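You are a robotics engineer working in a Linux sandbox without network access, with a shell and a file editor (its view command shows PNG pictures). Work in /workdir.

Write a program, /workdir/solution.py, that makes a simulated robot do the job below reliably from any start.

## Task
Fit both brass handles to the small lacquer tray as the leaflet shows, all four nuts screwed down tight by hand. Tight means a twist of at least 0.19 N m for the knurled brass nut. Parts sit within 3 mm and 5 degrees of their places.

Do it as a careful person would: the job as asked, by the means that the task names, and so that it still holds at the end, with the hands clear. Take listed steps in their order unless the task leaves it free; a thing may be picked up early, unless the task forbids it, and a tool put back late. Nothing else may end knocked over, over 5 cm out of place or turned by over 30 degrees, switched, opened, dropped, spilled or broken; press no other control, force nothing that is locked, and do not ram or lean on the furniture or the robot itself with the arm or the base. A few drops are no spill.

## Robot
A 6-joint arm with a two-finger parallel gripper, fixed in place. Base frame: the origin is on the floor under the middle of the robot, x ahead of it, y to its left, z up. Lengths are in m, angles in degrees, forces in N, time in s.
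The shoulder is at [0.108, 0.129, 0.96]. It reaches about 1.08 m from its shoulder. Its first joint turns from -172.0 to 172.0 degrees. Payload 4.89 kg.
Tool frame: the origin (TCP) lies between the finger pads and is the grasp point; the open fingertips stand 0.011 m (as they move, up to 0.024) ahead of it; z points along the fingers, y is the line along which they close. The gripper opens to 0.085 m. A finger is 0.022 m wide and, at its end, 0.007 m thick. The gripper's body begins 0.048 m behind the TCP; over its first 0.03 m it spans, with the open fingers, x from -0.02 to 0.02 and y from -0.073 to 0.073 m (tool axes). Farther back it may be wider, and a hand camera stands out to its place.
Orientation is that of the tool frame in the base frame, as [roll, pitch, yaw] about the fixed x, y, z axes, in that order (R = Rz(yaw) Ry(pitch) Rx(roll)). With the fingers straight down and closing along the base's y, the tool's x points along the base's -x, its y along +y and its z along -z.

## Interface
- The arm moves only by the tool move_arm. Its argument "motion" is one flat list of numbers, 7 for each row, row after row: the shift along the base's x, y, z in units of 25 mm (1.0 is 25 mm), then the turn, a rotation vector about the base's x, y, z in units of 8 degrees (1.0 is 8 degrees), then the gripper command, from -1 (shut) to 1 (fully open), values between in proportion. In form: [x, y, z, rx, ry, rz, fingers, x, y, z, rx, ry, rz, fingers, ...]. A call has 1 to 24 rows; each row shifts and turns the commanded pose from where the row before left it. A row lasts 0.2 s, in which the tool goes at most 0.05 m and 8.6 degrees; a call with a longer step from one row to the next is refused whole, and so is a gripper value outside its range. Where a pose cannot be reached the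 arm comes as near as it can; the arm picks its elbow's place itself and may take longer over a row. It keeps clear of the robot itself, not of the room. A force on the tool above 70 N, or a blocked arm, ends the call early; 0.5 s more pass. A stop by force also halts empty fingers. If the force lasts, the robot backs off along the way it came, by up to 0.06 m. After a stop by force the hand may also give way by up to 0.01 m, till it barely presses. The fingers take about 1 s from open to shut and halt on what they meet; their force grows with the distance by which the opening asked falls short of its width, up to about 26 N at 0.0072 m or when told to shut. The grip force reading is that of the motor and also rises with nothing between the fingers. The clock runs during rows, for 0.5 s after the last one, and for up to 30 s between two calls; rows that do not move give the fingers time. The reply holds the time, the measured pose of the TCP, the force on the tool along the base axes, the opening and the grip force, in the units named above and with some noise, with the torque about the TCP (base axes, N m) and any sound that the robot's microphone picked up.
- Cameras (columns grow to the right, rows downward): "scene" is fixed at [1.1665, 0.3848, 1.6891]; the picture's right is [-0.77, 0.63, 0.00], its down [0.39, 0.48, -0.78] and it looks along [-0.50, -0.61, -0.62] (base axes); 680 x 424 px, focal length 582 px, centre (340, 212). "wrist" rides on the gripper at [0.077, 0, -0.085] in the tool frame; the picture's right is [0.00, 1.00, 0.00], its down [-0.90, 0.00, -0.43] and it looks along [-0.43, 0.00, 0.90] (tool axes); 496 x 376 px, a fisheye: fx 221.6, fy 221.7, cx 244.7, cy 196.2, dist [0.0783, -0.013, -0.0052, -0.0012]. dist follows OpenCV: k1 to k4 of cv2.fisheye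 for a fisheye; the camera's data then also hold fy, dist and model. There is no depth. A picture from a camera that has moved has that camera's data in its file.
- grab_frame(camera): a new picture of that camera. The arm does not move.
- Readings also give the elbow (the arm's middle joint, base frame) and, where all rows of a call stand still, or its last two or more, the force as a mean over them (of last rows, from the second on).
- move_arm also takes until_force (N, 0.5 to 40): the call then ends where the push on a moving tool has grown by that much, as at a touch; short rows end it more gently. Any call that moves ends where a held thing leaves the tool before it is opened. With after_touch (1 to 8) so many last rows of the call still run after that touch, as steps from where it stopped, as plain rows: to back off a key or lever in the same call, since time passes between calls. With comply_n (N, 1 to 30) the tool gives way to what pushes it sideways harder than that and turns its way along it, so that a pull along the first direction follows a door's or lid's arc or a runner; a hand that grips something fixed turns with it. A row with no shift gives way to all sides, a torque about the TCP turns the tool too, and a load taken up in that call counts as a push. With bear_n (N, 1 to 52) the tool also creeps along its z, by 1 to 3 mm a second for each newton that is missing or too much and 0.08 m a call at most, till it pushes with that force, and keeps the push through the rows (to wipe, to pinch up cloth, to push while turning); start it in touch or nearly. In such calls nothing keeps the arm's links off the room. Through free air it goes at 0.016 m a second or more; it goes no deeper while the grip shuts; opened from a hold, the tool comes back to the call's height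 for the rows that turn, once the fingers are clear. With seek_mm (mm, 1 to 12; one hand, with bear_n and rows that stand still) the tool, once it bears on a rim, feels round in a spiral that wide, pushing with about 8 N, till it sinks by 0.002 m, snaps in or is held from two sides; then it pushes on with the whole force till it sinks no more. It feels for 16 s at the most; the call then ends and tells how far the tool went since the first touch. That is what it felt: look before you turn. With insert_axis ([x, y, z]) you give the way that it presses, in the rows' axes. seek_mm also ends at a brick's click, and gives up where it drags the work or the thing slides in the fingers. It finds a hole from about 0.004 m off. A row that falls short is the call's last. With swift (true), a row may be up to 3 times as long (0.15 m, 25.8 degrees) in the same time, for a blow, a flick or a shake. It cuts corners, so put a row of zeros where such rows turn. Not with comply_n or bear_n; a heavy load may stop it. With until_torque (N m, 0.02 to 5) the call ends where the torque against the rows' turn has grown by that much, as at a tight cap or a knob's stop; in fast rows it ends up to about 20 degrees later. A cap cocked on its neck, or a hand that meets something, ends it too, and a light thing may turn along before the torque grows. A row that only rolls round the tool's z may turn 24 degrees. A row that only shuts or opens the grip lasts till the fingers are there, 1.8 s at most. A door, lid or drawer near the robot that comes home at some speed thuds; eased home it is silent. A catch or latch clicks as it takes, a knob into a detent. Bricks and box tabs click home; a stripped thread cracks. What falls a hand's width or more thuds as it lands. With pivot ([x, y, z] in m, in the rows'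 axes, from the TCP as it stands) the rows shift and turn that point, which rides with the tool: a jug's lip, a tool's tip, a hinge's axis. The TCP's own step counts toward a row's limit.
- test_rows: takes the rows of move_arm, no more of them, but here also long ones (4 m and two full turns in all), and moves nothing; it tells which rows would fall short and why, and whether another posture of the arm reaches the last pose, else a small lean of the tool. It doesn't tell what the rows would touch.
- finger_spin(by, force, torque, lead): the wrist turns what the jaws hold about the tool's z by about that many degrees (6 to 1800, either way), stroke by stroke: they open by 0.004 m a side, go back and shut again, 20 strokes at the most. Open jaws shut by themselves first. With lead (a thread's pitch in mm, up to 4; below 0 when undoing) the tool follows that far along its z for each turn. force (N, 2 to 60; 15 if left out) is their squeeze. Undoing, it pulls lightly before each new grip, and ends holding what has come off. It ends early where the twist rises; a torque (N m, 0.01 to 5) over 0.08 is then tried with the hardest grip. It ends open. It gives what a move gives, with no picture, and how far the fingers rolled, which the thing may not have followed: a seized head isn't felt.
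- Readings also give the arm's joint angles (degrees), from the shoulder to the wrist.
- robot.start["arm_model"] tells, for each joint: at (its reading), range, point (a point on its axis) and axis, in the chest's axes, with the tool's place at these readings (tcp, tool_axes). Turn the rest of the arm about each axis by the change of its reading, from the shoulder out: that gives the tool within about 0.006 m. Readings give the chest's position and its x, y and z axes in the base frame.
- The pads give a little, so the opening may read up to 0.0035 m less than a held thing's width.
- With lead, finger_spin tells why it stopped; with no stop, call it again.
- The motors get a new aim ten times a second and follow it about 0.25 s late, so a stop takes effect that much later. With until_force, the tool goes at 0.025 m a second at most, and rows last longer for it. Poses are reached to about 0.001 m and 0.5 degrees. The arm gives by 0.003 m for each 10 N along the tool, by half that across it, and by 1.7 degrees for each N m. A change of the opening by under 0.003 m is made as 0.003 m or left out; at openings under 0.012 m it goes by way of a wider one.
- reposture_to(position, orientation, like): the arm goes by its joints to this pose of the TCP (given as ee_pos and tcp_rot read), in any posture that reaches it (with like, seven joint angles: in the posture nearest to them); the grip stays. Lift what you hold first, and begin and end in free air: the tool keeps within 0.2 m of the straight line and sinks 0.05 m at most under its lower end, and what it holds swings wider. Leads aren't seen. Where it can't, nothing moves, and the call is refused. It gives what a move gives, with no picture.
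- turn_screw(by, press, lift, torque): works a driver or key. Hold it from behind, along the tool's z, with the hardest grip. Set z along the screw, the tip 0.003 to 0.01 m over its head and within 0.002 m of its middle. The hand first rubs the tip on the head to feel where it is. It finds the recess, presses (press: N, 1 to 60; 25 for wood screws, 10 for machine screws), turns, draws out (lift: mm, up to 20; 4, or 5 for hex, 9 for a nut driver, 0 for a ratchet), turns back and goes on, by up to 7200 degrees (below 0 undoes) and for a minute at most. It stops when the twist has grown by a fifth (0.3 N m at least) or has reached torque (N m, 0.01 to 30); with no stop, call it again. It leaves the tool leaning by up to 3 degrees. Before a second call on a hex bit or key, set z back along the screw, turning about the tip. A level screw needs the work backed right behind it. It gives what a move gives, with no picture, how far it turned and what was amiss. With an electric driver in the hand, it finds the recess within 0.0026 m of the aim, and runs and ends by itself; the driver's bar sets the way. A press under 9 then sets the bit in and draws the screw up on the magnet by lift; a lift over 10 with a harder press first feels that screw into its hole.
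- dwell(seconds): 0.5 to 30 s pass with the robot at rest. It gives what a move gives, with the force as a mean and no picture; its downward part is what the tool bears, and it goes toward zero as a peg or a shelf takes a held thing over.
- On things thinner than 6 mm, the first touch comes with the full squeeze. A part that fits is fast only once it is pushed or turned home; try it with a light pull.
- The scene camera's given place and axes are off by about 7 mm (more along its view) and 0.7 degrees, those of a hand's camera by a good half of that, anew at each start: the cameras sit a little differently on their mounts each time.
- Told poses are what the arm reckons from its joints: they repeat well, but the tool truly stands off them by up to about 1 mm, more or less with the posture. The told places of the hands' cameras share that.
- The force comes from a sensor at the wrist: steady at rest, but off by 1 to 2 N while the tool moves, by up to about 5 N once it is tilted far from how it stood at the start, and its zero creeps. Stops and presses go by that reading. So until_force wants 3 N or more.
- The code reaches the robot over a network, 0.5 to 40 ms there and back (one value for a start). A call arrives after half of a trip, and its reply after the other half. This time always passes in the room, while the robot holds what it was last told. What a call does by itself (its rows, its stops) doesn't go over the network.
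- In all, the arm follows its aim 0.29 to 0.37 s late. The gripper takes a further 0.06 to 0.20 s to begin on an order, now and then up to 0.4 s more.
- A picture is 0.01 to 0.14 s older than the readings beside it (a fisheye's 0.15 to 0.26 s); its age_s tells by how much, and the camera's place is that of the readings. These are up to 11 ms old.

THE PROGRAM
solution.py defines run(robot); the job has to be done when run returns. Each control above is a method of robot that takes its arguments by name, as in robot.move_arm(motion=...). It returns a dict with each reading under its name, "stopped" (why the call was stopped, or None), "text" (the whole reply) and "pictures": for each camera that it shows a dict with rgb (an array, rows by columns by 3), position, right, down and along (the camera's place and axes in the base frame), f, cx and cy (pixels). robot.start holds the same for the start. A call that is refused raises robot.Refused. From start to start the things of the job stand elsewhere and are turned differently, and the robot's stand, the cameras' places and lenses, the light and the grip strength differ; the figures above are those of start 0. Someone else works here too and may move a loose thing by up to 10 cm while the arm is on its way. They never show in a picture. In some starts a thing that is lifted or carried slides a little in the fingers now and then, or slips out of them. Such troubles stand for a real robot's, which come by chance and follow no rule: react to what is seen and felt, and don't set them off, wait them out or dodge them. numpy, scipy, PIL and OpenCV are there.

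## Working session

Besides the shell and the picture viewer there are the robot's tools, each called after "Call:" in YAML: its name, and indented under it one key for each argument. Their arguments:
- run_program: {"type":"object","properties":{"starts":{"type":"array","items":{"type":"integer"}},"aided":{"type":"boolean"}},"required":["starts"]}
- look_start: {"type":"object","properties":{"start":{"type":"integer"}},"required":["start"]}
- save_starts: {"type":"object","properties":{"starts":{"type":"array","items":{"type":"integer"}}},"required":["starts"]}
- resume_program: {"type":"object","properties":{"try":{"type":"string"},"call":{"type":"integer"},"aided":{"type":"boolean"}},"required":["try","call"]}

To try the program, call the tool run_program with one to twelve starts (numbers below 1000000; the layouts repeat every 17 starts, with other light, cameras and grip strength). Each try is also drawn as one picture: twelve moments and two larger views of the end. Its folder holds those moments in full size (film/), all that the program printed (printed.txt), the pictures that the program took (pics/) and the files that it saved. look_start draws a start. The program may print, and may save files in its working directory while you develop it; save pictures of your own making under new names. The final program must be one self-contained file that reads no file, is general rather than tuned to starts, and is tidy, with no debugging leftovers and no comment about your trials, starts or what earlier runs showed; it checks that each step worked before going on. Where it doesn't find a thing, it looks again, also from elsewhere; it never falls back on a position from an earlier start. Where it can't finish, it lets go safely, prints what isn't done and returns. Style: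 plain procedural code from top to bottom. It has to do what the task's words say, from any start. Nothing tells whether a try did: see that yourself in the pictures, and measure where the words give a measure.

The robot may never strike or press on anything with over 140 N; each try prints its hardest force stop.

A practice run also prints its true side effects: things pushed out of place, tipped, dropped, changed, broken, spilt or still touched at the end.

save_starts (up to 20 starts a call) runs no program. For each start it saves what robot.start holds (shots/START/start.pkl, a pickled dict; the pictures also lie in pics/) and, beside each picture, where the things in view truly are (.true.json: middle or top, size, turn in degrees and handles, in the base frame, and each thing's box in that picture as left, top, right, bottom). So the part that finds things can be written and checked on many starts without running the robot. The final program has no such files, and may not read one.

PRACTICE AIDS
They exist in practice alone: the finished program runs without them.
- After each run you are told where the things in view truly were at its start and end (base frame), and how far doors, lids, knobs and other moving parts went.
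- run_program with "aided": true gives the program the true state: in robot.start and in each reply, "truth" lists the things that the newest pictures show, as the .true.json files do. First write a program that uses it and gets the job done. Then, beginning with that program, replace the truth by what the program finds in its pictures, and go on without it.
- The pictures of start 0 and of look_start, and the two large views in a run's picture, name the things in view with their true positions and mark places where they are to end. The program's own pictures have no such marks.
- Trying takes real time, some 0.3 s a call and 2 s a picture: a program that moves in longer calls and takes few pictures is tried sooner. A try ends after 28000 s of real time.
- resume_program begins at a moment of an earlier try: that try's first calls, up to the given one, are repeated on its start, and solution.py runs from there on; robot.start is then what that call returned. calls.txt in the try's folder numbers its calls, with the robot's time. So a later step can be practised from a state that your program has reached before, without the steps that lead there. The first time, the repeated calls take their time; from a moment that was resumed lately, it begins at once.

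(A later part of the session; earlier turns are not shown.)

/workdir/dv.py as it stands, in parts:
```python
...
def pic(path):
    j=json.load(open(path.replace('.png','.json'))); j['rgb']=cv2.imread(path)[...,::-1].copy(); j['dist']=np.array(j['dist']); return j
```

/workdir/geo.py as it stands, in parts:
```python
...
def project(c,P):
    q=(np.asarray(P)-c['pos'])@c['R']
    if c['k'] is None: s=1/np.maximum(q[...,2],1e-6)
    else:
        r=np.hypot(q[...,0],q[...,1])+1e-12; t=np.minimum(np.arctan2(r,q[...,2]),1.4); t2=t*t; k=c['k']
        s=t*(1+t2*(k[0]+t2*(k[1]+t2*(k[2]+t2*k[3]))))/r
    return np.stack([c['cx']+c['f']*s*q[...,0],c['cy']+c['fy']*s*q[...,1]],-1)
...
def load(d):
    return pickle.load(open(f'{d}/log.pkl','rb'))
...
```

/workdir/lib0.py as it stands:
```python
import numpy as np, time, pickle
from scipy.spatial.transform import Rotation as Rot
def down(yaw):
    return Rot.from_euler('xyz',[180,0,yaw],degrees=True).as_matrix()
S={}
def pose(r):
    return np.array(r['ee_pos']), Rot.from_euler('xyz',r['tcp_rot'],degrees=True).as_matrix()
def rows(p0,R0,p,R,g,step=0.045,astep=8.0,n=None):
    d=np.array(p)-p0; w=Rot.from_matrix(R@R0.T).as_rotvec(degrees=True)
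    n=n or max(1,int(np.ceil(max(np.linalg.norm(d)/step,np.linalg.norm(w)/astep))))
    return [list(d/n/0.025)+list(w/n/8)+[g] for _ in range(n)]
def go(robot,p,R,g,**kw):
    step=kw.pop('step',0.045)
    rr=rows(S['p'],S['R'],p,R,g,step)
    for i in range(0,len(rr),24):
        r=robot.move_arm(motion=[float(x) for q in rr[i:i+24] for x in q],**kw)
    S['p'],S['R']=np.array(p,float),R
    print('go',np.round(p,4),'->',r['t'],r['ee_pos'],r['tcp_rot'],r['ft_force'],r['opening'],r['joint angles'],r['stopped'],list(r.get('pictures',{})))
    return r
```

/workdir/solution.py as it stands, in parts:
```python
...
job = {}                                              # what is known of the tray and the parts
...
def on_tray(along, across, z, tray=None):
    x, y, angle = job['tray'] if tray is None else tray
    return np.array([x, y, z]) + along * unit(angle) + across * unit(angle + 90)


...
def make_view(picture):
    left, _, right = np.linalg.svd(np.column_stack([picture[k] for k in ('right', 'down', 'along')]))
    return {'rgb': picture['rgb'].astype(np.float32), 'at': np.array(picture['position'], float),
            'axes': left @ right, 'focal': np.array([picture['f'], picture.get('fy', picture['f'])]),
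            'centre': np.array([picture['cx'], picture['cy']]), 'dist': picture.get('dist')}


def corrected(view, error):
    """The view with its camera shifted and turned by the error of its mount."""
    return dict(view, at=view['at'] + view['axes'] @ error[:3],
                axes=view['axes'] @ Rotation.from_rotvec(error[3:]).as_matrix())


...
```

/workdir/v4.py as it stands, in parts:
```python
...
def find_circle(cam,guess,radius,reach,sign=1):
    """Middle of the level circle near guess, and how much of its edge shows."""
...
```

```bash
cd /workdir; cat ed.py dv.py t8.py mont.py; ls runs; ls
```

```text
def sub(old,new,path='solution.py'):
    s=open(path).read(); assert s.count(old)==1,(s.count(old),old); open(path,'w').write(s.replace(old,new))
def func(name,new,path='solution.py'):
    s=open(path).read(); i=s.index(f'\ndef {name}(')+1; j=s.find('\n\n\n',i); j=len(s)-1 if j<0 else j
    open(path,'w').write(s[:i]+new.strip('\n')+s[j:] if new else s[:i]+s[j+3:])
import json,glob,numpy as np,cv2,importlib
import solution as S
S.now['t']=0
def pic(path):
    j=json.load(open(path.replace('.png','.json'))); j['rgb']=cv2.imread(path)[...,::-1].copy(); j['dist']=np.array(j['dist']); return j
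from dv import *
err=np.array([9e-4,2.1e-3,-8.9e-3,-3e-4,-4.3e-3,-3.6e-3]); tr=np.array([.3264,-.4415,5.4])
S.job.update({'tray':tr,'first tray':tr,'loose':[],'fitted':[]})
V=[S.corrected(S.make_view(pic(f'runs/020_start0/pics/{n}_wrist.png')),err) for n in ('098','101','105')]
S.prepare(V,[.296,-.444],.1,[]); print(S.fit_part(V,np.array([.297,-.445])), V[0]['brass'].dtype)
ims=[(v['brass']+1)*127 for v in V]
fs=sorted(glob.glob('runs/020_start0/pics/1[1-6]?_wrist.png'))[:18]; print(fs[0],fs[-1])
V=[S.corrected(S.make_view(pic(f)),err) for f in fs]; mid=S.on_tray(.2,0,0)
S.prepare(V,mid,.6,[]); ims+=[(V[k]['brass']+1)*127 for k in (2,3,15)]
for p in S.find_parts(V,mid,.6): print(p['kind'],p['mid'].round(3),p['axis'].round(2),round(p['fill'],2))
cv2.imwrite('m0.png',np.vstack([np.hstack([i[:230] for i in r]) for r in (ims[:3],ims[3:])]).astype(np.uint8))
import sys,cv2,numpy as np,glob
# usage: mont.py out scale cols files...
out,sc,cols=sys.argv[1],float(sys.argv[2]),int(sys.argv[3])
fs=sys.argv[4:]
ims=[]
for f in fs:
    im=cv2.resize(cv2.imread(f),None,fx=sc,fy=sc,interpolation=cv2.INTER_CUBIC if sc>1 else cv2.INTER_AREA)
    cv2.putText(im,f.split('/')[-1][:-4],(5,15),0,0.5,(0,255,255),1)
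    ims.append(im)
h=max(i.shape[0] for i in ims);w=max(i.shape[1] for i in ims)
ims=[cv2.copyMakeBorder(i,0,h-i.shape[0],0,w-i.shape[1],0) for i in ims]
while len(ims)%cols: ims.append(ims[0]*0)
cv2.imwrite(out,np.vstack([np.hstack(ims[i:i+cols]) for i in range(0,len(ims),cols)]))
002_start0
003_start0
004_start0
004_start14
004_start2
005_start14
006_start12
007_start0
008_start0
009_start0
010_start0
011_start0
012_start0
013_start0
014_start0
015_start0
016_start4
017_start1
017_start12
018_start0
018_start10
018_start14
018_start15
018_start2
018_start9
019_start12
019_start13
019_start14
019_start2
019_start7
020_start0
021_start0
a.png
b.png
ba.py
ba2.py
c.png
cal0.npy
cal14.npy
cal2.npy
collect.py
dv.py
ed.py
fing.py
geo.py
lib0.py
lib1.py
m0.png
m1.png
m2.png
mont.py
pics
runs
shots
solution.py
start0
t.py
t3.py
t4.py
t5.py
t6.py
t7.py
t8.py
tcal_017_start1.npy
tcal_017_start12.npy
tcal_018_start0.npy
tcal_018_start10.npy
tcal_018_start14.npy
tcal_018_start15.npy
tcal_018_start2.npy
tcal_018_start9.npy
truth_tab.py
v1.py
v2.py
v3.py
v4.py
```

```bash
cd /workdir && sed -n 1000,1080p solution.py; cat runs/021_start0/printed.txt; ls runs/021_start0 runs/021_start0/film; ls runs/021_start0/pics/*.png | wc -l
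```

```text
        grip(robot, SHUT)
        if abs(now['opening'] - WIDTH['nut']) > 0.004:
            grip(robot, slack)
            job['fitted'].remove(('nut', corner))
            raise Setback('the nut is no longer on its stud')
        drive(robot, rows_through(stroke[1:]))
        twists.append(twist_on(nut['mid']) - np.median(idle))
        trace('  stroke', turned, twists[-1], now['ft_force'], now['opening'], now['text'].count('crack'))
        grip(robot, slack)
        if len(twists) > 1 and min(twists[-2:]) > TIGHT + 0.01:
            return
    raise Setback('the nut does not come tight')


def fit_nut(robot, corner):
    yaw, lean, swing = stud_posture(robot, corner)
    if ('nut', corner) in job['fitted']:
        pose = grasp_pose(fitted_part('nut', corner), yaw, lean)
        check_tray(robot, pose)
        travel(robot, at_height(pose, pose[0][2] + 0.006))
    else:
        start_nut(robot, corner, yaw, lean)
    tighten(robot, corner, yaw, lean, swing)


def free_hand(robot):
    """Sets down whatever is held and lifts the hand clear."""
    rise(robot)
    held = job['held']
    if held and held['kind'] == 'bar':
        set_down(robot, *held['from'])
    elif held:
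        set_on_bench(robot, held['from'][2])
    grip(robot, OPEN)


def attempt(robot, step, place):
    """Does a step, tidying up and looking round anew after each setback; True if it got done."""
    for count in range(6):
        try:
            if 'tray' not in job:
                locate_tray(robot)
                survey(robot, wide=False)
            elif count:
                if not measure_tray(robot, (on_tray(0, -0.02, 0), job['tray'][2] + 90, 0)):
                    locate_tray(robot)
                free_hand(robot)
                survey(robot, wide=True)
            step(robot, place)
            return True
        except (Setback, robot.Refused) as reason:
            print('Setback:', reason)
            trace('SETBACK')
    return False


def run(robot):
    note(robot.start)
    job.update(home=now['tcp'], column=np.array(robot.start['arm_model']['point'][0][:2]), width=OPEN,
               held=None, loose=[], fitted=[], tried=[], blocked=[], clutter=np.empty((0, 3)))
    corners = {'near left': (1, 1), 'far left': (1, -1), 'far right': (-1, -1), 'near right': (-1, 1)}
    steps = [(fit_post, corner, f'the {name} post') for name, corner in corners.items()]
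    steps += [(fit_bar, (1, 0), 'the left bar'), (fit_bar, (-1, 0), 'the right bar')]
    steps += [(fit_nut, corner, f'the {name} nut') for name, corner in corners.items()]
    undone = []
    for step, place, name in steps:
        blocked = undone and not all(other.endswith('nut') for other in undone)
        trace('STEP', name)
        if blocked or not attempt(robot, step, place):
            undone.append(name)
    try:
        free_hand(robot)
        rise(robot, 1.05)
    except (Setback, robot.Refused) as reason:
        print('Setback:', reason)
    print('Not done: ' + ', '.join(undone) if undone else 'Both handles are fitted and all four nuts are tight.')
0.0 STEP the near left post
4.7 spotted [ 0.34  -0.445  6.   ] [ 0.3227 -0.4421  5.2575  0.      0.0008 -0.0113 -0.0059 -0.0109 -0.0029] 71
42.5 tray [ 0.3264 -0.4415  5.3267  0.0011  0.0023 -0.0088  0.0008 -0.0049 -0.0026] 297
63.1 found bar [ 0.6028 -0.4326  0.783 ] [0. 1. 0.] 1.3749
63.1 found bar [ 0.6548 -0.4326  0.783 ] [0. 1. 0.] 1.3678
63.1 found nut [ 0.769  -0.518   0.7814] [0.   0.02 1.  ] 0.7742
63.1 found nut [ 0.7688 -0.4026  0.7793] [ 0.   -0.02  1.  ] 0.7734
63.1 found nut [ 0.8011 -0.303   0.7739] [0.12 0.12 0.99] 0.6269
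63.1 found post [ 0.7168 -0.3889  0.7892] [ 0.02 -0.01  1.  ] 0.5764
63.1 found post [ 0.7376 -0.4698  0.7888] [-0.01  0.01  1.  ] 0.6667
63.1 found nut [ 0.8057 -0.4711  0.7743] [0.21 0.02 0.98] 0.726
63.1 found post [ 0.7371 -0.2785  0.7689] [ 0.07 -1.    0.04] 0.3783
63.1 found post [ 0.702  -0.477   0.7885] [0.   0.01 1.  ] 0.5755
63.1   chose 95.3267 0 crowding 0.0
63.1   chose 50.3267 0 crowding 0.0
73.8 look post [ 0.7166 -0.3891  0.7894] [ 0. -0.  1.] 0.4034 moved [-0.0002 -0.0002  0.0002]
73.8   chose 136.956 0 crowding 0.0
94.9   grip [0.     0.0005 0.0003] 0.0176 26.0 [ 0.9 -0.1  0.1]
99.4   rim [0.0005 0.0001 0.0947] 56
99.4   chose 95.4215 0 crowding 0.0
109.4   set [ 0.0007 -0.0005  0.0013] [0.  0.1 0.3]
112.3   chose 50.4215 0 crowding 0.0
118.1 look post [ 0.2981 -0.4437  0.7862] [-0.01  0.02  1.  ] 0.6756 moved [ 0.0004  0.0011 -0.0012]
122.5   circle [-0.0003  0.0001  0.02  ] 0.5884
140.2   grip [-0.0003 -0.0003 -0.0002] 0.0176 25.5 [0.2 0.  0.5]
143.7   rim [-0.0007 -0.0004 -0.0445] 38
154.6   tap 0 0 False 0.8461 [-0.1 -0.1 -0.4]
162.2   seat [ 0.4786 -0.3238  0.8207] [ 0.4 -0.1 -0.1]
166.6   post fill 0.3209
166.6 STEP the far left post
166.6   chose 95.3769 0 crowding 0.0
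166.6   chose 50.3769 0 crowding 0.0
172.4 look post [ 0.7372 -0.4701  0.7904] [-0.01  0.01  1.  ] 0.3529 moved [-0.0005 -0.0003  0.0016]
172.4   chose 151.7957 0 crowding 0.0
190.4   grip [ 0.0002 -0.0001  0.    ] 0.0168 26.0 [-0.7 -0.4  0.1]
195.1   rim [0.0005 0.0005 0.0521] 56
195.1   chose 95.4291 0 crowding 0.0
204.9   set [-0.0002 -0.0004  0.002 ] [ 0.7 -0.1 -0.1]
207.8   chose 50.4291 0 crowding 0.0
213.7 look post [ 0.2971 -0.4442  0.7862] [-0.01  0.02  1.  ] 0.6803 moved [ 0.0004  0.0003 -0.0019]
218.3   circle [0.     0.0002 0.02  ] 0.5569
233.0   grip [ 0.     -0.0006  0.0003] 0.0168 26.0 [0.  0.5 0. ]
236.7   rim [-0.0003  0.     -0.1195] 35
247.2   tap 0 0 False 0.8474 [ 0.2  0.1 -0.5]
254.9   seat [ 0.4982 -0.5289  0.8205] [-0.1 -0.1  0.5]
259.0   post fill -0.1893
259.0 STEP the far right post
259.0   chose 95.3096 0 crowding 0.0
259.0   chose 275.3096 0 crowding 0.0
269.1 look post [ 0.7017 -0.4765  0.7907] [-0.01  0.02  1.  ] 0.3251 moved [-0.0003  0.0005  0.0023]
269.1   chose 126.9208 0 crowding 0.0
288.1   grip [ 0.0003 -0.0003  0.0002] 0.0168 25.7 [0.3 0.1 0.6]
292.6   rim [ 0.0001 -0.0001  0.1284] 56
292.6   chose 95.438 0 crowding 0.0
302.2   set [-0.0001 -0.0005  0.0027] [-0.3 -0.3  0.4]
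305.1   chose 50.438 0 crowding 0.0
310.9 look post [ 0.2971 -0.4449  0.7862] [-0.02  0.01  1.  ] 0.6605 moved [ 0.0005 -0.0003 -0.0027]
315.3   circle [-0.0003  0.0001  0.02  ] 0.5789
337.4   grip [0.0004 0.0005 0.0002] 0.0164 25.7 [0.6 0.8 0.3]
340.9   rim [-0.0008 -0.0003 -0.0971] 32
357.6   tap 0 0 False 0.8468 [ 0.3  0.7 -0.1]
365.4   seat [ 0.1731 -0.5593  0.8204] [ 0.6  0.  -0.3]
369.5   post fill -0.0761
369.5 STEP the near right post
369.5   chose 95.3408 0 crowding 0.0
369.5   chose 50.3408 0 crowding 0.0
376.1 look post [ 0.7369 -0.2785  0.7691] [ 0.1  -0.99  0.05] 0.3423 moved [-0.0001  0.      0.0002]
376.1   chose 96.0167 0 crowding 0.0
395.1   grip [0.0002 0.0004 0.0009] 0.0164 26.3 [-0.3  0.6  2.6]
400.0   rim [0.0011 0.0003 0.059 ] 56
400.0   chose 5.6886 0 crowding 0.0
413.6   set [ 0.0007 -0.0006 -0.0008] [0.6 0.5 1. ]
416.8   chose 50.3999 0 crowding 0.0
422.5 look post [ 0.2978 -0.4445  0.7751] [0.99 0.1  0.01] 0.7486 moved [ 0.0002  0.0003 -0.0002]
439.6   grip [ 0.0001  0.     -0.0001] 0.0168 25.8 [0.7 0.4 0.9]
441.4   chose 185.3999 50 crowding 0.0
457.9   set [ 0.0002 -0.0009  0.0004] [0.8 0.9 1.5]
461.0   chose 50.3999 0 crowding 0.0
469.5 look post [ 0.2969 -0.4451  0.7862] [-0.03  0.    1.  ] 0.7049 moved [-0.0002 -0.     -0.0002]
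474.1   circle [-0.0003  0.0003  0.02  ] 0.582
488.9   grip [ 0.0002 -0.     -0.0003] 0.0164 25.7 [0.  0.8 0.5]
492.1   rim [-0.0006  0.     -0.027 ] 39
503.0   tap 0 0 False 0.8472 [-0.1  0.8  0.2]
510.4   seat [ 0.1546 -0.3539  0.8202] [0.4 0.4 0.8]
514.7   post fill 0.2222
514.7 STEP the left bar
514.7   chose 95.3729 0 crowding 0.0
514.7   chose 0.0 0 crowding 0.0
521.8 look bar [ 0.6008 -0.4306  0.783 ] [0. 1. 0.] 1.3893 moved [-0.002  0.002  0.   ]
521.8   chose 90.0 0 crowding 0.0
544.7   grip [ 0.0003 -0.0002  0.    ] 0.018 25.7 [-0.7  1.5  0.5]
548.3   rim [ 0.0005 -0.0002  0.0532] 46
548.3   hole [-0.002  0.001  0.   ] 0.9077
565.0   bar 0.0 0.0 0.0 True [ 0.4888 -0.426   0.8615] [ 0.4  0.2 -2.2] [-0.12  0.02  0.05]
582.4   bar 0.0 0.0 0.0016 True [ 0.4882 -0.426   0.8456] [-0.2  0.1 -2.1] [ 0.06 -0.02  0.06]
593.7   bar height 0.847
593.7 STEP the right bar
593.7   chose 95.4261 0 crowding 0.0
593.7   chose 0.0 0 crowding 0.0
602.0 look bar [ 0.6548 -0.4326  0.783 ] [0. 1. 0.] 1.3097 moved [0. 0. 0.]
602.0   chose 90.0 0 crowding 0.0
625.6   grip [-0.      0.0004  0.0002] 0.018 26.3 [-0.2  0.1  0.1]
630.5   rim [-0.0008  0.0003  0.0076] 42
630.5   hole [ 0.0008  0.0005 -0.    ] 0.8557
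640.8   bar 0.0 0.0 0.0 True [ 0.1639 -0.4568  0.861 ] [-1.3  0.2 -3.2] [ 0.01 -0.06 -0.08]
658.2   bar 0.0 0.0 0.0016 True [ 0.163  -0.4566  0.8456] [-0.3  0.7 -2.9] [-0.13 -0.06  0.03]
669.9   bar height 0.8469
669.9 STEP the near left nut
669.9   chose 95.4337 0 crowding 0.0
669.9   chose 50.4337 0 crowding 0.0
677.8 look nut [ 0.7686 -0.4029  0.7793] [-0.01  0.01  1.  ] 0.7589 moved [-0.0002 -0.0003  0.    ]
677.8   chose 140.5558 0 crowding 0.0
698.4   grip [ 0.0006 -0.0004  0.0001] 0.0256 25.3 [0.  0.7 0.6]
703.3   rim [ 0.0011 -0.0004 -0.0018] 56
703.3   chose 95.432 0 crowding 0.0
714.4   set [-0.0001 -0.0007 -0.0005] [-0.3  0.7  0.6]
717.5   chose 50.432 0 crowding 0.0
723.4 look nut [ 0.2976 -0.4443  0.7791] [-0.02  0.14  0.99] 0.8374 moved [0.0005 0.0008 0.002 ]
728.4   circle [-0.0001 -0.0003  0.0045] 0.9566
745.4   grip [-0.0003 -0.0002  0.0002] 0.0256 25.4 [-0.1  0.2  0.4]
749.3   rim [-0.0008 -0.0002  0.0013] 22
757.9   tap 0 0 True 0.8557 [ 0.1  0.3 -3. ]
759.2   engaged [ 0.4782 -0.3239  0.8677] [ 0.1 -0.5  0.3]
769.3   stroke 0.0 0.0594 [ 0.3  0.7 -0.5] 0.0256 0
780.1   stroke 120.0 0.0443 [-3.8  2.6  0.3] 0.0256 0
791.8   stroke 240.0 -0.0 [-0.6  0.1 -2.7] 0.0252 0
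803.3   stroke 360.0 0.014 [-3.1  1.7  0.2] 0.0256 0
813.9   stroke 480.0 0.0421 [-1.1  4.6  1. ] 0.0252 0
825.1   stroke 600.0 0.0424 [-0.2  5.5  0.5] 0.0256 0
836.1   stroke 720.0 0.0486 [-3.   2.6  2.6] 0.0256 0
847.1   stroke 840.0 0.0253 [-3.6  2.8  0.1] 0.0252 0
858.2   stroke 960.0 0.0207 [-1.6 -1.7  3.1] 0.0256 0
868.8   stroke 1080.0 0.03 [-0.8  1.   0.1] 0.0256 0
879.6   stroke 1200.0 0.0298 [-0.4  0.7  0.4] 0.0252 0
890.7   stroke 1320.0 0.019 [-1.2  1.7  0.1] 0.0256 0
901.5   stroke 1440.0 0.2602 [ 0.3 -0.2 -0.1] 0.0256 0
912.5   stroke 1560.0 0.2199 [-0.6  0.6  0.1] 0.0256 0
913.8 STEP the far left nut
913.8   chose 95.4333 0 crowding 0.0
913.8   chose 50.4333 0 crowding 0.0
920.3 look nut [ 0.801  -0.3034  0.7738] [0.17 0.2  0.97] 0.6559 moved [-0.0001 -0.0004 -0.0001]
920.3   chose 153.6873 0 crowding 0.0
944.4   touched 0.0053 [0.2 0.5 0.8]
947.5   grip [ 0.0004 -0.0002  0.0097] 0.0264 26.1 [0.5 0.8 2.5]
952.8   rim [0.0003 0.0004 0.0337] 56
952.8   chose 95.467 0 crowding 0.0
962.7   set [ 0.0005 -0.0002 -0.0004] [0.1 0.4 0.6]
965.6   chose 50.467 0 crowding 0.0
971.3 look nut [ 0.2939 -0.4434  0.7791] [-0.04  0.13  0.99] 0.8617 moved [-0.0032  0.0011 -0.0009]
976.3   circle [ 0.     -0.0003  0.0045] 0.9545
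992.0   grip [0.0002 0.0002 0.0004] 0.0252 25.5 [-0.6  0.1  0.5]
995.9   rim [-0.002   0.0001 -0.1023] 18
1004.2   tap 0 0 True 0.8559 [ 1.5 -1.  -4.8]
1008.8   tap 1.3 0 True 0.8584 [ 0.5  0.2 -0.4]
1014.0   tap 1.3 180 True 0.8565 [-0.3  0.8 -1.1]
1025.9   tap 1.3 60 True 0.8584 [-0.2 -0.1  0. ]
1031.2   tap 1.3 240 True 0.856 [-0.3  0.6  0.3]
1032.5   engaged [ 0.497  -0.5292  0.8675] [-0.4  0.5  0.2]
1042.9   stroke 0.0 -0.0025 [ 3.  -2.  -0.1] 0.0256 0
1054.1   stroke 120.0 0.0591 [ 6.   0.7 -0.1] 0.0252 0
1065.1   stroke 240.0 0.0367 [ 7.5  3.1 -0.6] 0.0256 0
1076.2   stroke 360.0 0.0252 [ 6.9  3.2 -0.1] 0.0256 0
1087.1   stroke 480.0 0.0393 [8.7 3.  0.1] 0.0252 0
1098.2   stroke 600.0 0.0607 [ 8.4 -0.1  0. ] 0.0256 0
1109.2   stroke 720.0 0.0425 [ 6.5 -3.3  1.3] 0.0256 0
1120.0   stroke 840.0 0.0591 [ 7.5 -4.5 -6.7] 0.0252 0
1131.2   stroke 960.0 0.0259 [7.8 0.6 1.3] 0.0256 0
1142.0   stroke 1080.0 0.0707 [ 7.7 -0.5 -4.9] 0.0256 0
1153.0   stroke 1200.0 0.0366 [ 6.4 -2.1  0.4] 0.0256 0
1164.2   stroke 1320.0 0.046 [ 5.3 -5.4 -3.5] 0.0252 0
1175.6   stroke 1440.0 0.271 [ 7.7 -3.9  2.2] 0.0256 0
1186.8   stroke 1560.0 0.2619 [ 4.7 -3.8 -1.1] 0.0256 0
1188.4 STEP the far right nut
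1188.4   chose 95.3647 0 crowding 0.0
1188.4   chose 275.3647 0 crowding 0.0
1201.1 look nut [ 0.7681 -0.5188  0.7795] [-0.06  0.06  1.  ] 0.8428 moved [-0.0009 -0.0009 -0.0019]
1201.1   chose 136.8181 0 crowding 0.0
1220.8   grip [0.0002 0.0003 0.    ] 0.0256 25.7 [-0.3  0.5  0.4]
1225.7   rim [ 0.0018 -0.0008 -0.1647] 56
1225.7   chose 95.2 0 crowding 0.0
1236.9   set [ 0.0001 -0.0005 -0.0011] [-0.3 -0.1  0.3]
1240.0   chose 50.2 0 crowding 0.0
1245.8 look nut [ 0.297  -0.4451  0.7788] [-0.05  0.1   0.99] 0.8667 moved [0.0004 0.0001 0.0014]
1250.7   circle [-0.0004 -0.      0.0045] 0.9386
1272.3   grip [ 0.0001 -0.      0.    ] 0.0256 26.4 [-0.4  0.8  0. ]
1276.0   rim [ 0.0004 -0.     -0.0155] 6
Setback: the tray is not where it was
1276.0 SETBACK
1278.0   rim [-0.0006 -0.0001  0.0001] 56
1278.0   chose 95.2001 0 crowding 0.0
1288.9   set [-0.0001 -0.0012  0.0001] [-0.3 -0.3  0.5]
1330.7 found nut [ 0.296  -0.4458  0.7792] [-0.05  0.14  0.99] 0.8023
1330.7 found nut [ 0.8057 -0.4714  0.7741] [ 0.21 -0.02  0.98] 0.7091
1330.7   chose 95.2001 0 crowding 0.0
1330.7   chose 50.2001 0 crowding 0.0
1348.8 look nut [ 0.296  -0.4458  0.7788] [-0.05  0.1   0.99] 0.8811 moved [ 0.     -0.0001 -0.0004]
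1353.7   circle [ 0.     -0.0001  0.0045] 0.9503
1377.0   grip [ 0.0004 -0.0009 -0.0005] 0.0256 26.4 [-0.5  0.4  0.6]
1380.7   rim [ 0.0014  0.     -0.0036] 9
Setback: the tray is not where it was
1380.7 SETBACK
dev cap
runs/021_start0:
calls.txt
film
film.png
pics
printed.txt
solution.py

runs/021_start0/film:
00_0s.png
01_49s.png
02_85s.png
03_145s.png
04_205s.png
05_335s.png
06_466s.png
07_680s.png
08_798s.png
09_984s.png
10_1153s.png
11_1381s.png
123
```

View /workdir/start0/pics/000_scene.png

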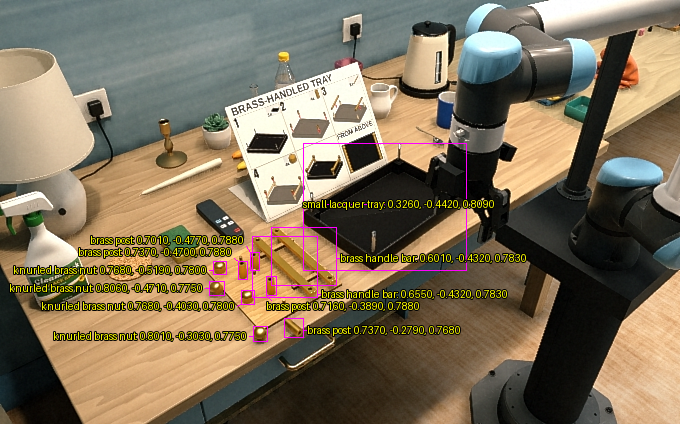

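```bash
cd /workdir && grep -n "grab_frame" runs/021_start0/calls.txt | awk -F: '{print $2 $3 $4}' | cut -c1-70 | sed -n 60,130p; ls runs/021_start0/pics/*.png | sed -n 60,130p | xargs -n1 basename | tr '\n' ' '
```

```text
310 492.2 s grab_frame
321 514.7 s grab_frame
325 518.5 s grab_frame
327 520.4 s grab_frame
329 521.8 s grab_frame
345 548.4 s grab_frame
346 548.4 s grab_frame
379 598.7 s grab_frame
381 600.6 s grab_frame
383 602.0 s grab_frame
399 630.5 s grab_frame
400 630.6 s grab_frame
427 674.5 s grab_frame
429 676.4 s grab_frame
431 677.8 s grab_frame
444 703.3 s grab_frame
454 720.1 s grab_frame
456 722.0 s grab_frame
458 723.4 s grab_frame
461 728.4 s grab_frame
472 749.3 s grab_frame
540 917.0 s grab_frame
542 918.9 s grab_frame
544 920.4 s grab_frame
563 952.8 s grab_frame
572 968.0 s grab_frame
574 969.8 s grab_frame
576 971.3 s grab_frame
579 976.3 s grab_frame
589 996.0 s grab_frame
681 1197.8 s grab_frame
683 1199.7 s grab_frame
685 1201.2 s grab_frame
696 1225.7 s grab_frame
706 1242.5 s grab_frame
708 1244.4 s grab_frame
710 1245.8 s grab_frame
713 1250.8 s grab_frame
729 1276.0 s grab_frame
731 1278.0 s grab_frame
742 1296.1 s grab_frame
745 1297.8 s grab_frame
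748 1299.5 s grab_frame
751 1304.8 s grab_frame
754 1306.5 s grab_frame
757 1308.1 s grab_frame
760 1309.8 s grab_frame
763 1311.5 s grab_frame
766 1313.2 s grab_frame
770 1315.3 s grab_frame
773 1317.0 s grab_frame
776 1318.6 s grab_frame
779 1320.3 s grab_frame
782 1322.0 s grab_frame
785 1327.3 s grab_frame
788 1329.0 s grab_frame
791 1330.7 s grab_frame
795 1345.5 s grab_frame
797 1347.3 s grab_frame
799 1348.8 s grab_frame
802 1353.7 s grab_frame
819 1380.7 s grab_frame
338_wrist.png 341_wrist.png 352_wrist.png 363_wrist.png 368_wrist.png 370_wrist.png 372_wrist.png 389_wrist.png 390_wrist.png 424_wrist.png 426_wrist.png 428_wrist.png 445_wrist.png 446_wrist.png 474_wrist.png 476_wrist.png 478_wrist.png 492_wrist.png 503_wrist.png 505_wrist.png 507_wrist.png 510_wrist.png 521_wrist.png 593_wrist.png 595_wrist.png 597_wrist.png 617_wrist.png 626_wrist.png 628_wrist.png 630_wrist.png 633_wrist.png 644_wrist.png 739_wrist.png 741_wrist.png 743_wrist.png 755_wrist.png 765_wrist.png 767_wrist.png 769_wrist.png 772_wrist.png 788_wrist.png 791_wrist.png 802_wrist.png 805_wrist.png 808_wrist.png 811_wrist.png 814_wrist.png 817_wrist.png 820_wrist.png 823_wrist.png 826_wrist.png 830_wrist.png 833_wrist.png 836_wrist.png 839_wrist.png 842_wrist.png 845_wrist.png 848_wrist.png 851_wrist.png 856_wrist.png 858_wrist.png 860_wrist.png 863_wrist.png 880_wrist.png 
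```

```bash
cd /workdir && P=runs/021_start0/pics; python mont.py m0.png 1.3 3 $P/521_wrist.png $P/644_wrist.png $P/788_wrist.png $P/880_wrist.png $P/755_wrist.png $P/791_wrist.png
```

```text
(no output)
```

View /workdir/m0.png

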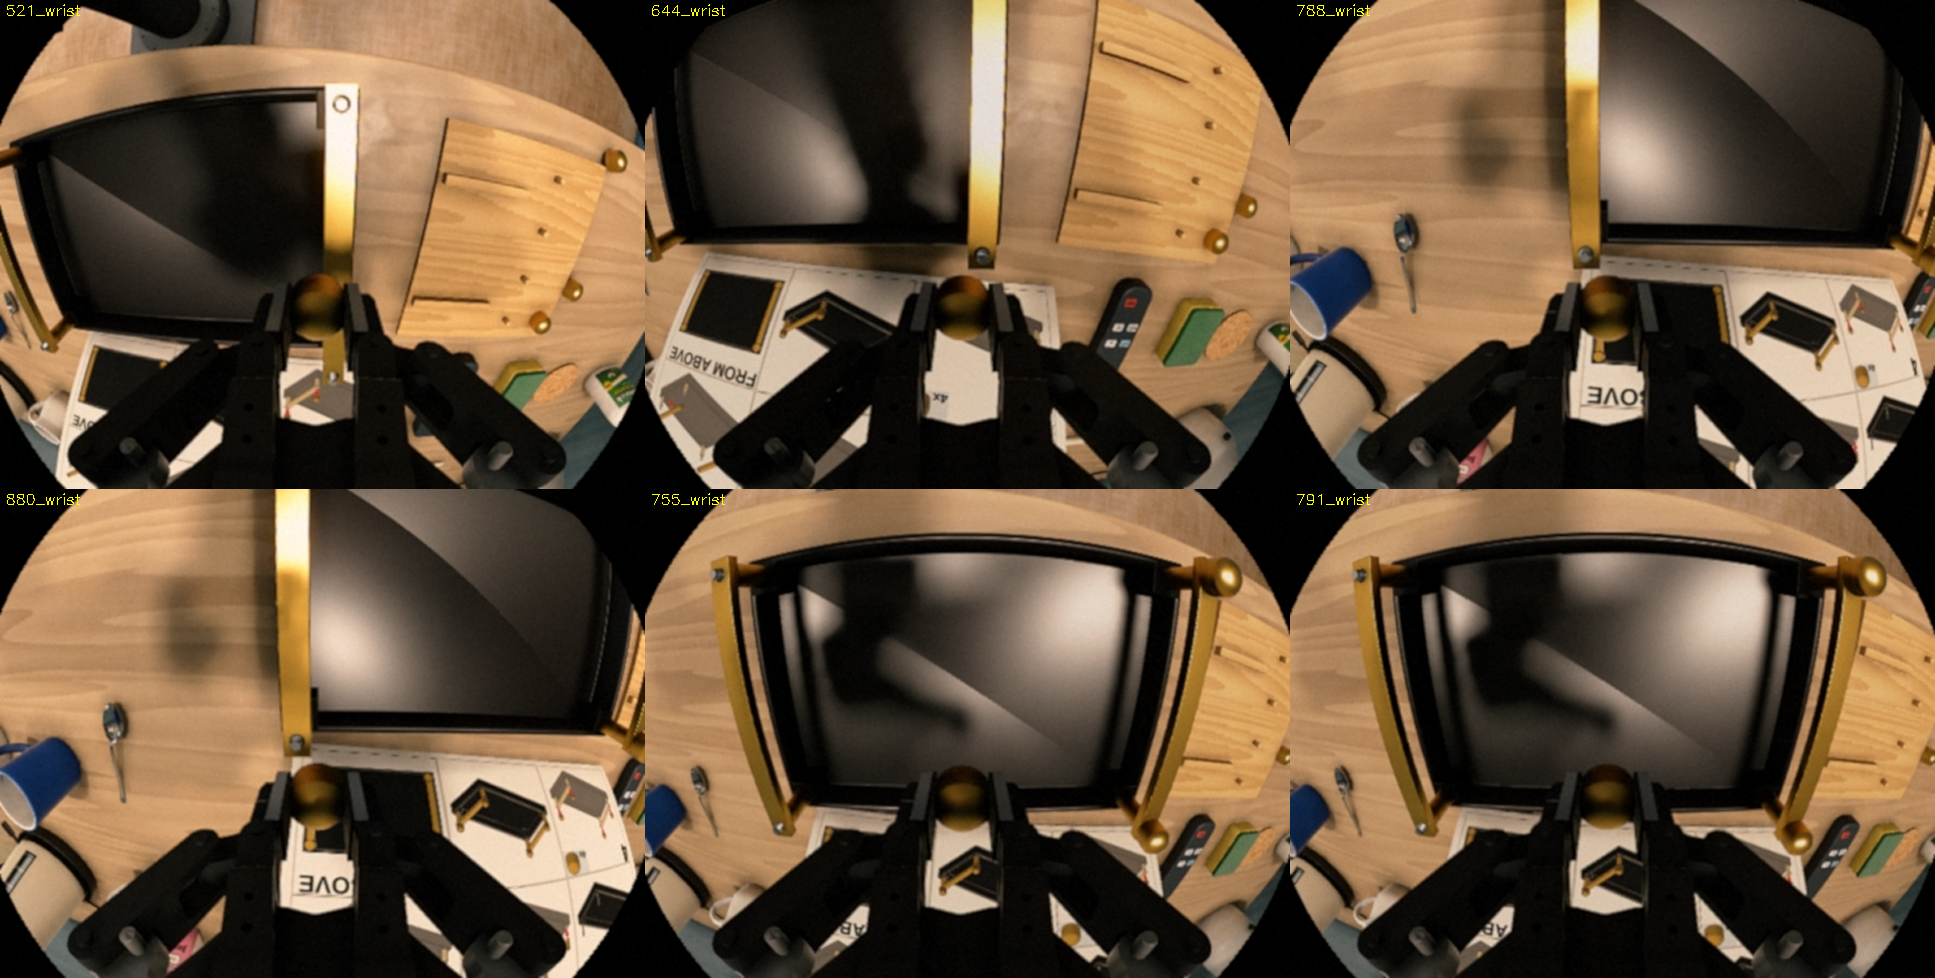

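```bash
cd /workdir && nproc && cat > t9.py <<'E'
from dv import *
np.set_printoptions(suppress=True,linewidth=200,precision=4)
err=np.array([0.0011,0.0023,-0.0088,0.0008,-0.0049,-0.0026]); tr=np.array([.3264,-.4415,5.33])
S.job.update({'tray':tr,'first tray':tr,'loose':[],'fitted':[]})
ims=[]
for f in sorted(glob.glob('runs/021_start0/pics/*_wrist.png')):
    v=S.corrected(S.make_view(pic(f)),err)
    for c in ((1,1),(1,-1),(-1,-1),(-1,1)):
        p=S.on_tray(*S.STUD*c,S.STUD_Z)
        if np.linalg.norm((v['at']-p)[:2])<.035 and v['at'][2]<1.03:
            m,s=S.find_circle(v,p,.003,.004)
            print(f[-13:],c,m,(m-p)*1000,round(s,2),v['at']-p)
            px=S.project(v,m); im=cv2.getRectSubPix(v['rgb'].astype(np.uint8),(40,40),tuple(px.astype(float)))
            ims.append(cv2.resize(im,None,fx=5,fy=5,interpolation=cv2.INTER_CUBIC)[...,::-1])
cv2.imwrite('m0.png',np.hstack(ims))
for n in ('521','644','788','755'):
    j=pic(f'runs/021_start0/pics/{n}_wrist.png'); v0=S.make_view(j); v=S.corrected(v0,err)
    A=v0['axes']@np.linalg.inv(np.array([[0,1,0],[-.9,0,-.43],[-.43,0,.9]]).T); tcp=v0['at']-A@S.CAMERA
    pts=tcp+np.array([[0,-.0127,.012],[0,0,.012],[0,.0127,.012]])@A.T
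    px=S.project(v,pts); print(px.ravel())
    r=int(px[1,1])-8; print((v['rgb'][r,215:277,0]).astype(int))
E
python t9.py
```

```text
2
119_wrist.png (1, 1) [ 0.4785 -0.3243  0.858 ] [-0.3714 -0.4143  0.    ] 0.73 [-0.0097 -0.0123  0.1597]
352_wrist.png (-1, 1) [ 0.151  -0.3502  0.858 ] [-3.8286  3.9714  0.    ] 0.63 [ 0.0161 -0.0102  0.1592]
521_wrist.png (1, 1) [ 0.4792 -0.3239  0.858 ] [0.3286 0.0429 0.    ] 0.79 [-0.0095 -0.0114  0.16  ]
[222.402  239.198  243.8038 239.3838 265.2374 239.3646]
[ 43  44  46  40  20  10  10   9   5   3   7  10  16  27  35  47  59  68  77  85  91  96  97 100 102 101  98  98  96  92  89  86  82  81  81  79  75  71  68  64  58  51  44  35  28  22  18  11   6
  10  13  13  16  32  51  61  65  64  65  66  66  67]
[222.402  239.198  243.8038 239.3838 265.2374 239.3646]
[37 36 36 29 17  4  3  3  4  6  9 17 25 34 43 53 60 65 74 79 81 84 86 86 89 89 86 82 80 76 78 77 76 75 76 73 75 74 71 66 60 57 49 39 32 28 22 16 15  7  6  8 12 30 49 60 63 63 62 64 64 66]
[222.402  239.198  243.8038 239.3838 265.2374 239.3646]
[ 76  76  69  54  28  12  11   8   6  11  19  31  45  61  77  88  98 105 112 114 118 120 120 120 116 113 110 106 102  98  95  90  85  83  80  72  69  63  57  49  43  37  30  24  21  16  12  11  11
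   7   9   9   8  17  38  53  57  58  57  56  52  52]
[222.402  239.198  243.8038 239.3838 265.2374 239.3646]
[52 53 50 38 20  7  3  4  6  3  6 13 23 35 47 63 72 79 86 92 93 94 95 95 93 91 88 85 83 79 77 78 74 69 68 65 61 60 57 51 47 42 34 25 21 13  8  6  6  6  6  9  7 11 27 41 44 46 44 46 47 49]
```

View /workdir/m0.png

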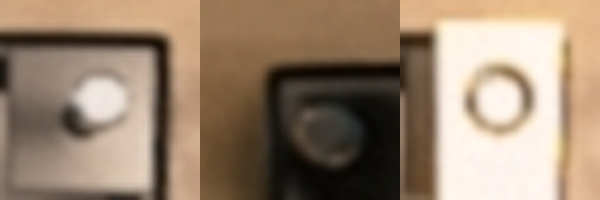

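```bash
cd /workdir && cat > t9.py <<'E'
from dv import *
np.set_printoptions(suppress=True,linewidth=200,precision=4)
err=np.array([0.0011,0.0023,-0.0088,0.0008,-0.0049,-0.0026]); tr=np.array([.3264,-.4415,5.33])
ims=[]
for n in ('390','446'):
    j=pic(f'runs/021_start0/pics/{n}_wrist.png'); v0=S.make_view(j); v=S.corrected(v0,err)
    A=v0['axes']@np.linalg.inv(np.array([[0,1,0],[-.9,0,-.43],[-.43,0,.9]]).T); tcp=v0['at']-A@S.CAMERA
    im=cv2.resize(v['rgb'][:,195:295].astype(np.uint8),None,fx=3,fy=3,interpolation=cv2.INTER_CUBIC)[...,::-1].copy()
    for x in np.arange(-.1,.12,.01):
        px=S.project(v,tcp+np.array([[x,-.009,.0085],[x,0,.0085],[x,.009,.0085]])@A.T)
        for p in px: cv2.circle(im,tuple((((p-[195,0])+.5)*3-.5).round().astype(int)),1,(0,0,255),-1)
    ims.append(im)
cv2.imwrite('m0.png',np.hstack(ims))
E
python t9.py
```

```text
(no output)
```

View /workdir/m0.png

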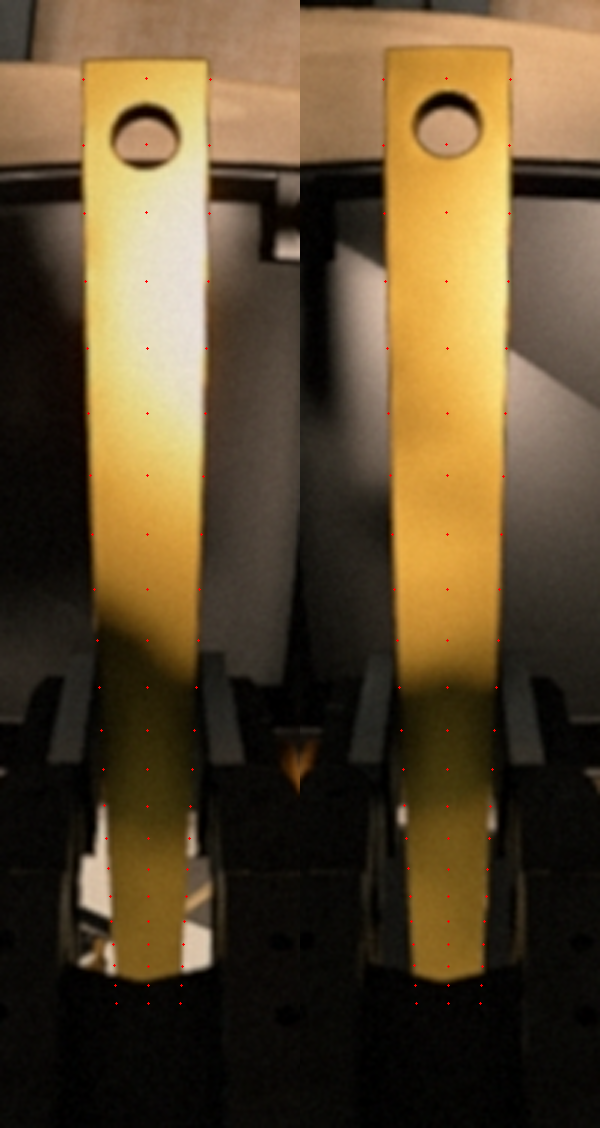

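```bash
cd /workdir && cat runs/021_start0/pics/389_wrist.json; echo; cat runs/021_start0/pics/390_wrist.json; echo; sed -n 340,350p runs/021_start0/calls.txt | cut -c1-300; python - <<'E'
import pickle
d=pickle.load(open('shots/0/start.pkl','rb')); print(d.keys())
E
grep -n "grab_frame" collect.py lib1.py lib0.py
```

```text
{"position": [0.4294, -0.3542, 1.0096], "right": [0.9957, 0.0934, 0.0005], "down": [0.084, -0.8976, 0.4326], "along": [0.0408, -0.4307, -0.9016], "f": 221.6, "cx": 244.7, "cy": 196.2, "fy": 221.7, "dist": [0.0783, -0.013, -0.0052, -0.0012], "model": "fisheye", "age_s": 0.173}
{"position": [0.4294, -0.3542, 1.0096], "right": [0.9957, 0.0935, 0.0005], "down": [0.0841, -0.8976, 0.4326], "along": [0.0409, -0.4306, -0.9016], "f": 221.6, "cx": 244.7, "cy": 196.2, "fy": 221.7, "dist": [0.0783, -0.013, -0.0052, -0.0012], "model": "fisheye", "age_s": 0.2}
340 542.4 s move_arm
341 543.6 s move_arm
342 544.7 s move_arm
343 546.5 s move_arm
344 548.3 s move_arm
345 548.4 s grab_frame
346 548.4 s grab_frame
347 549.9 s move_arm
348 552.5 s move_arm
349 553.6 s move_arm
350 554.6 s move_arm
dict_keys(['stopped', 'text', 't', 'ee_pos', 'tcp_rot', 'ft_force', 'ft_torque', 'opening', 'grasp_force', 'joint angles', 'elbow', 'chest position', 'chest axes', 'pictures', 'arm_model'])
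collect.py:32:    q=robot.grab_frame(camera='wrist')
collect.py:58:    T=robot.grab_frame(camera='scene')['truth']; T=T['things'] if isinstance(T,dict) else T
lib1.py:33:    return robot.grab_frame(camera=cam)
lib1.py:38:    q=robot.grab_frame(camera='wrist')
```

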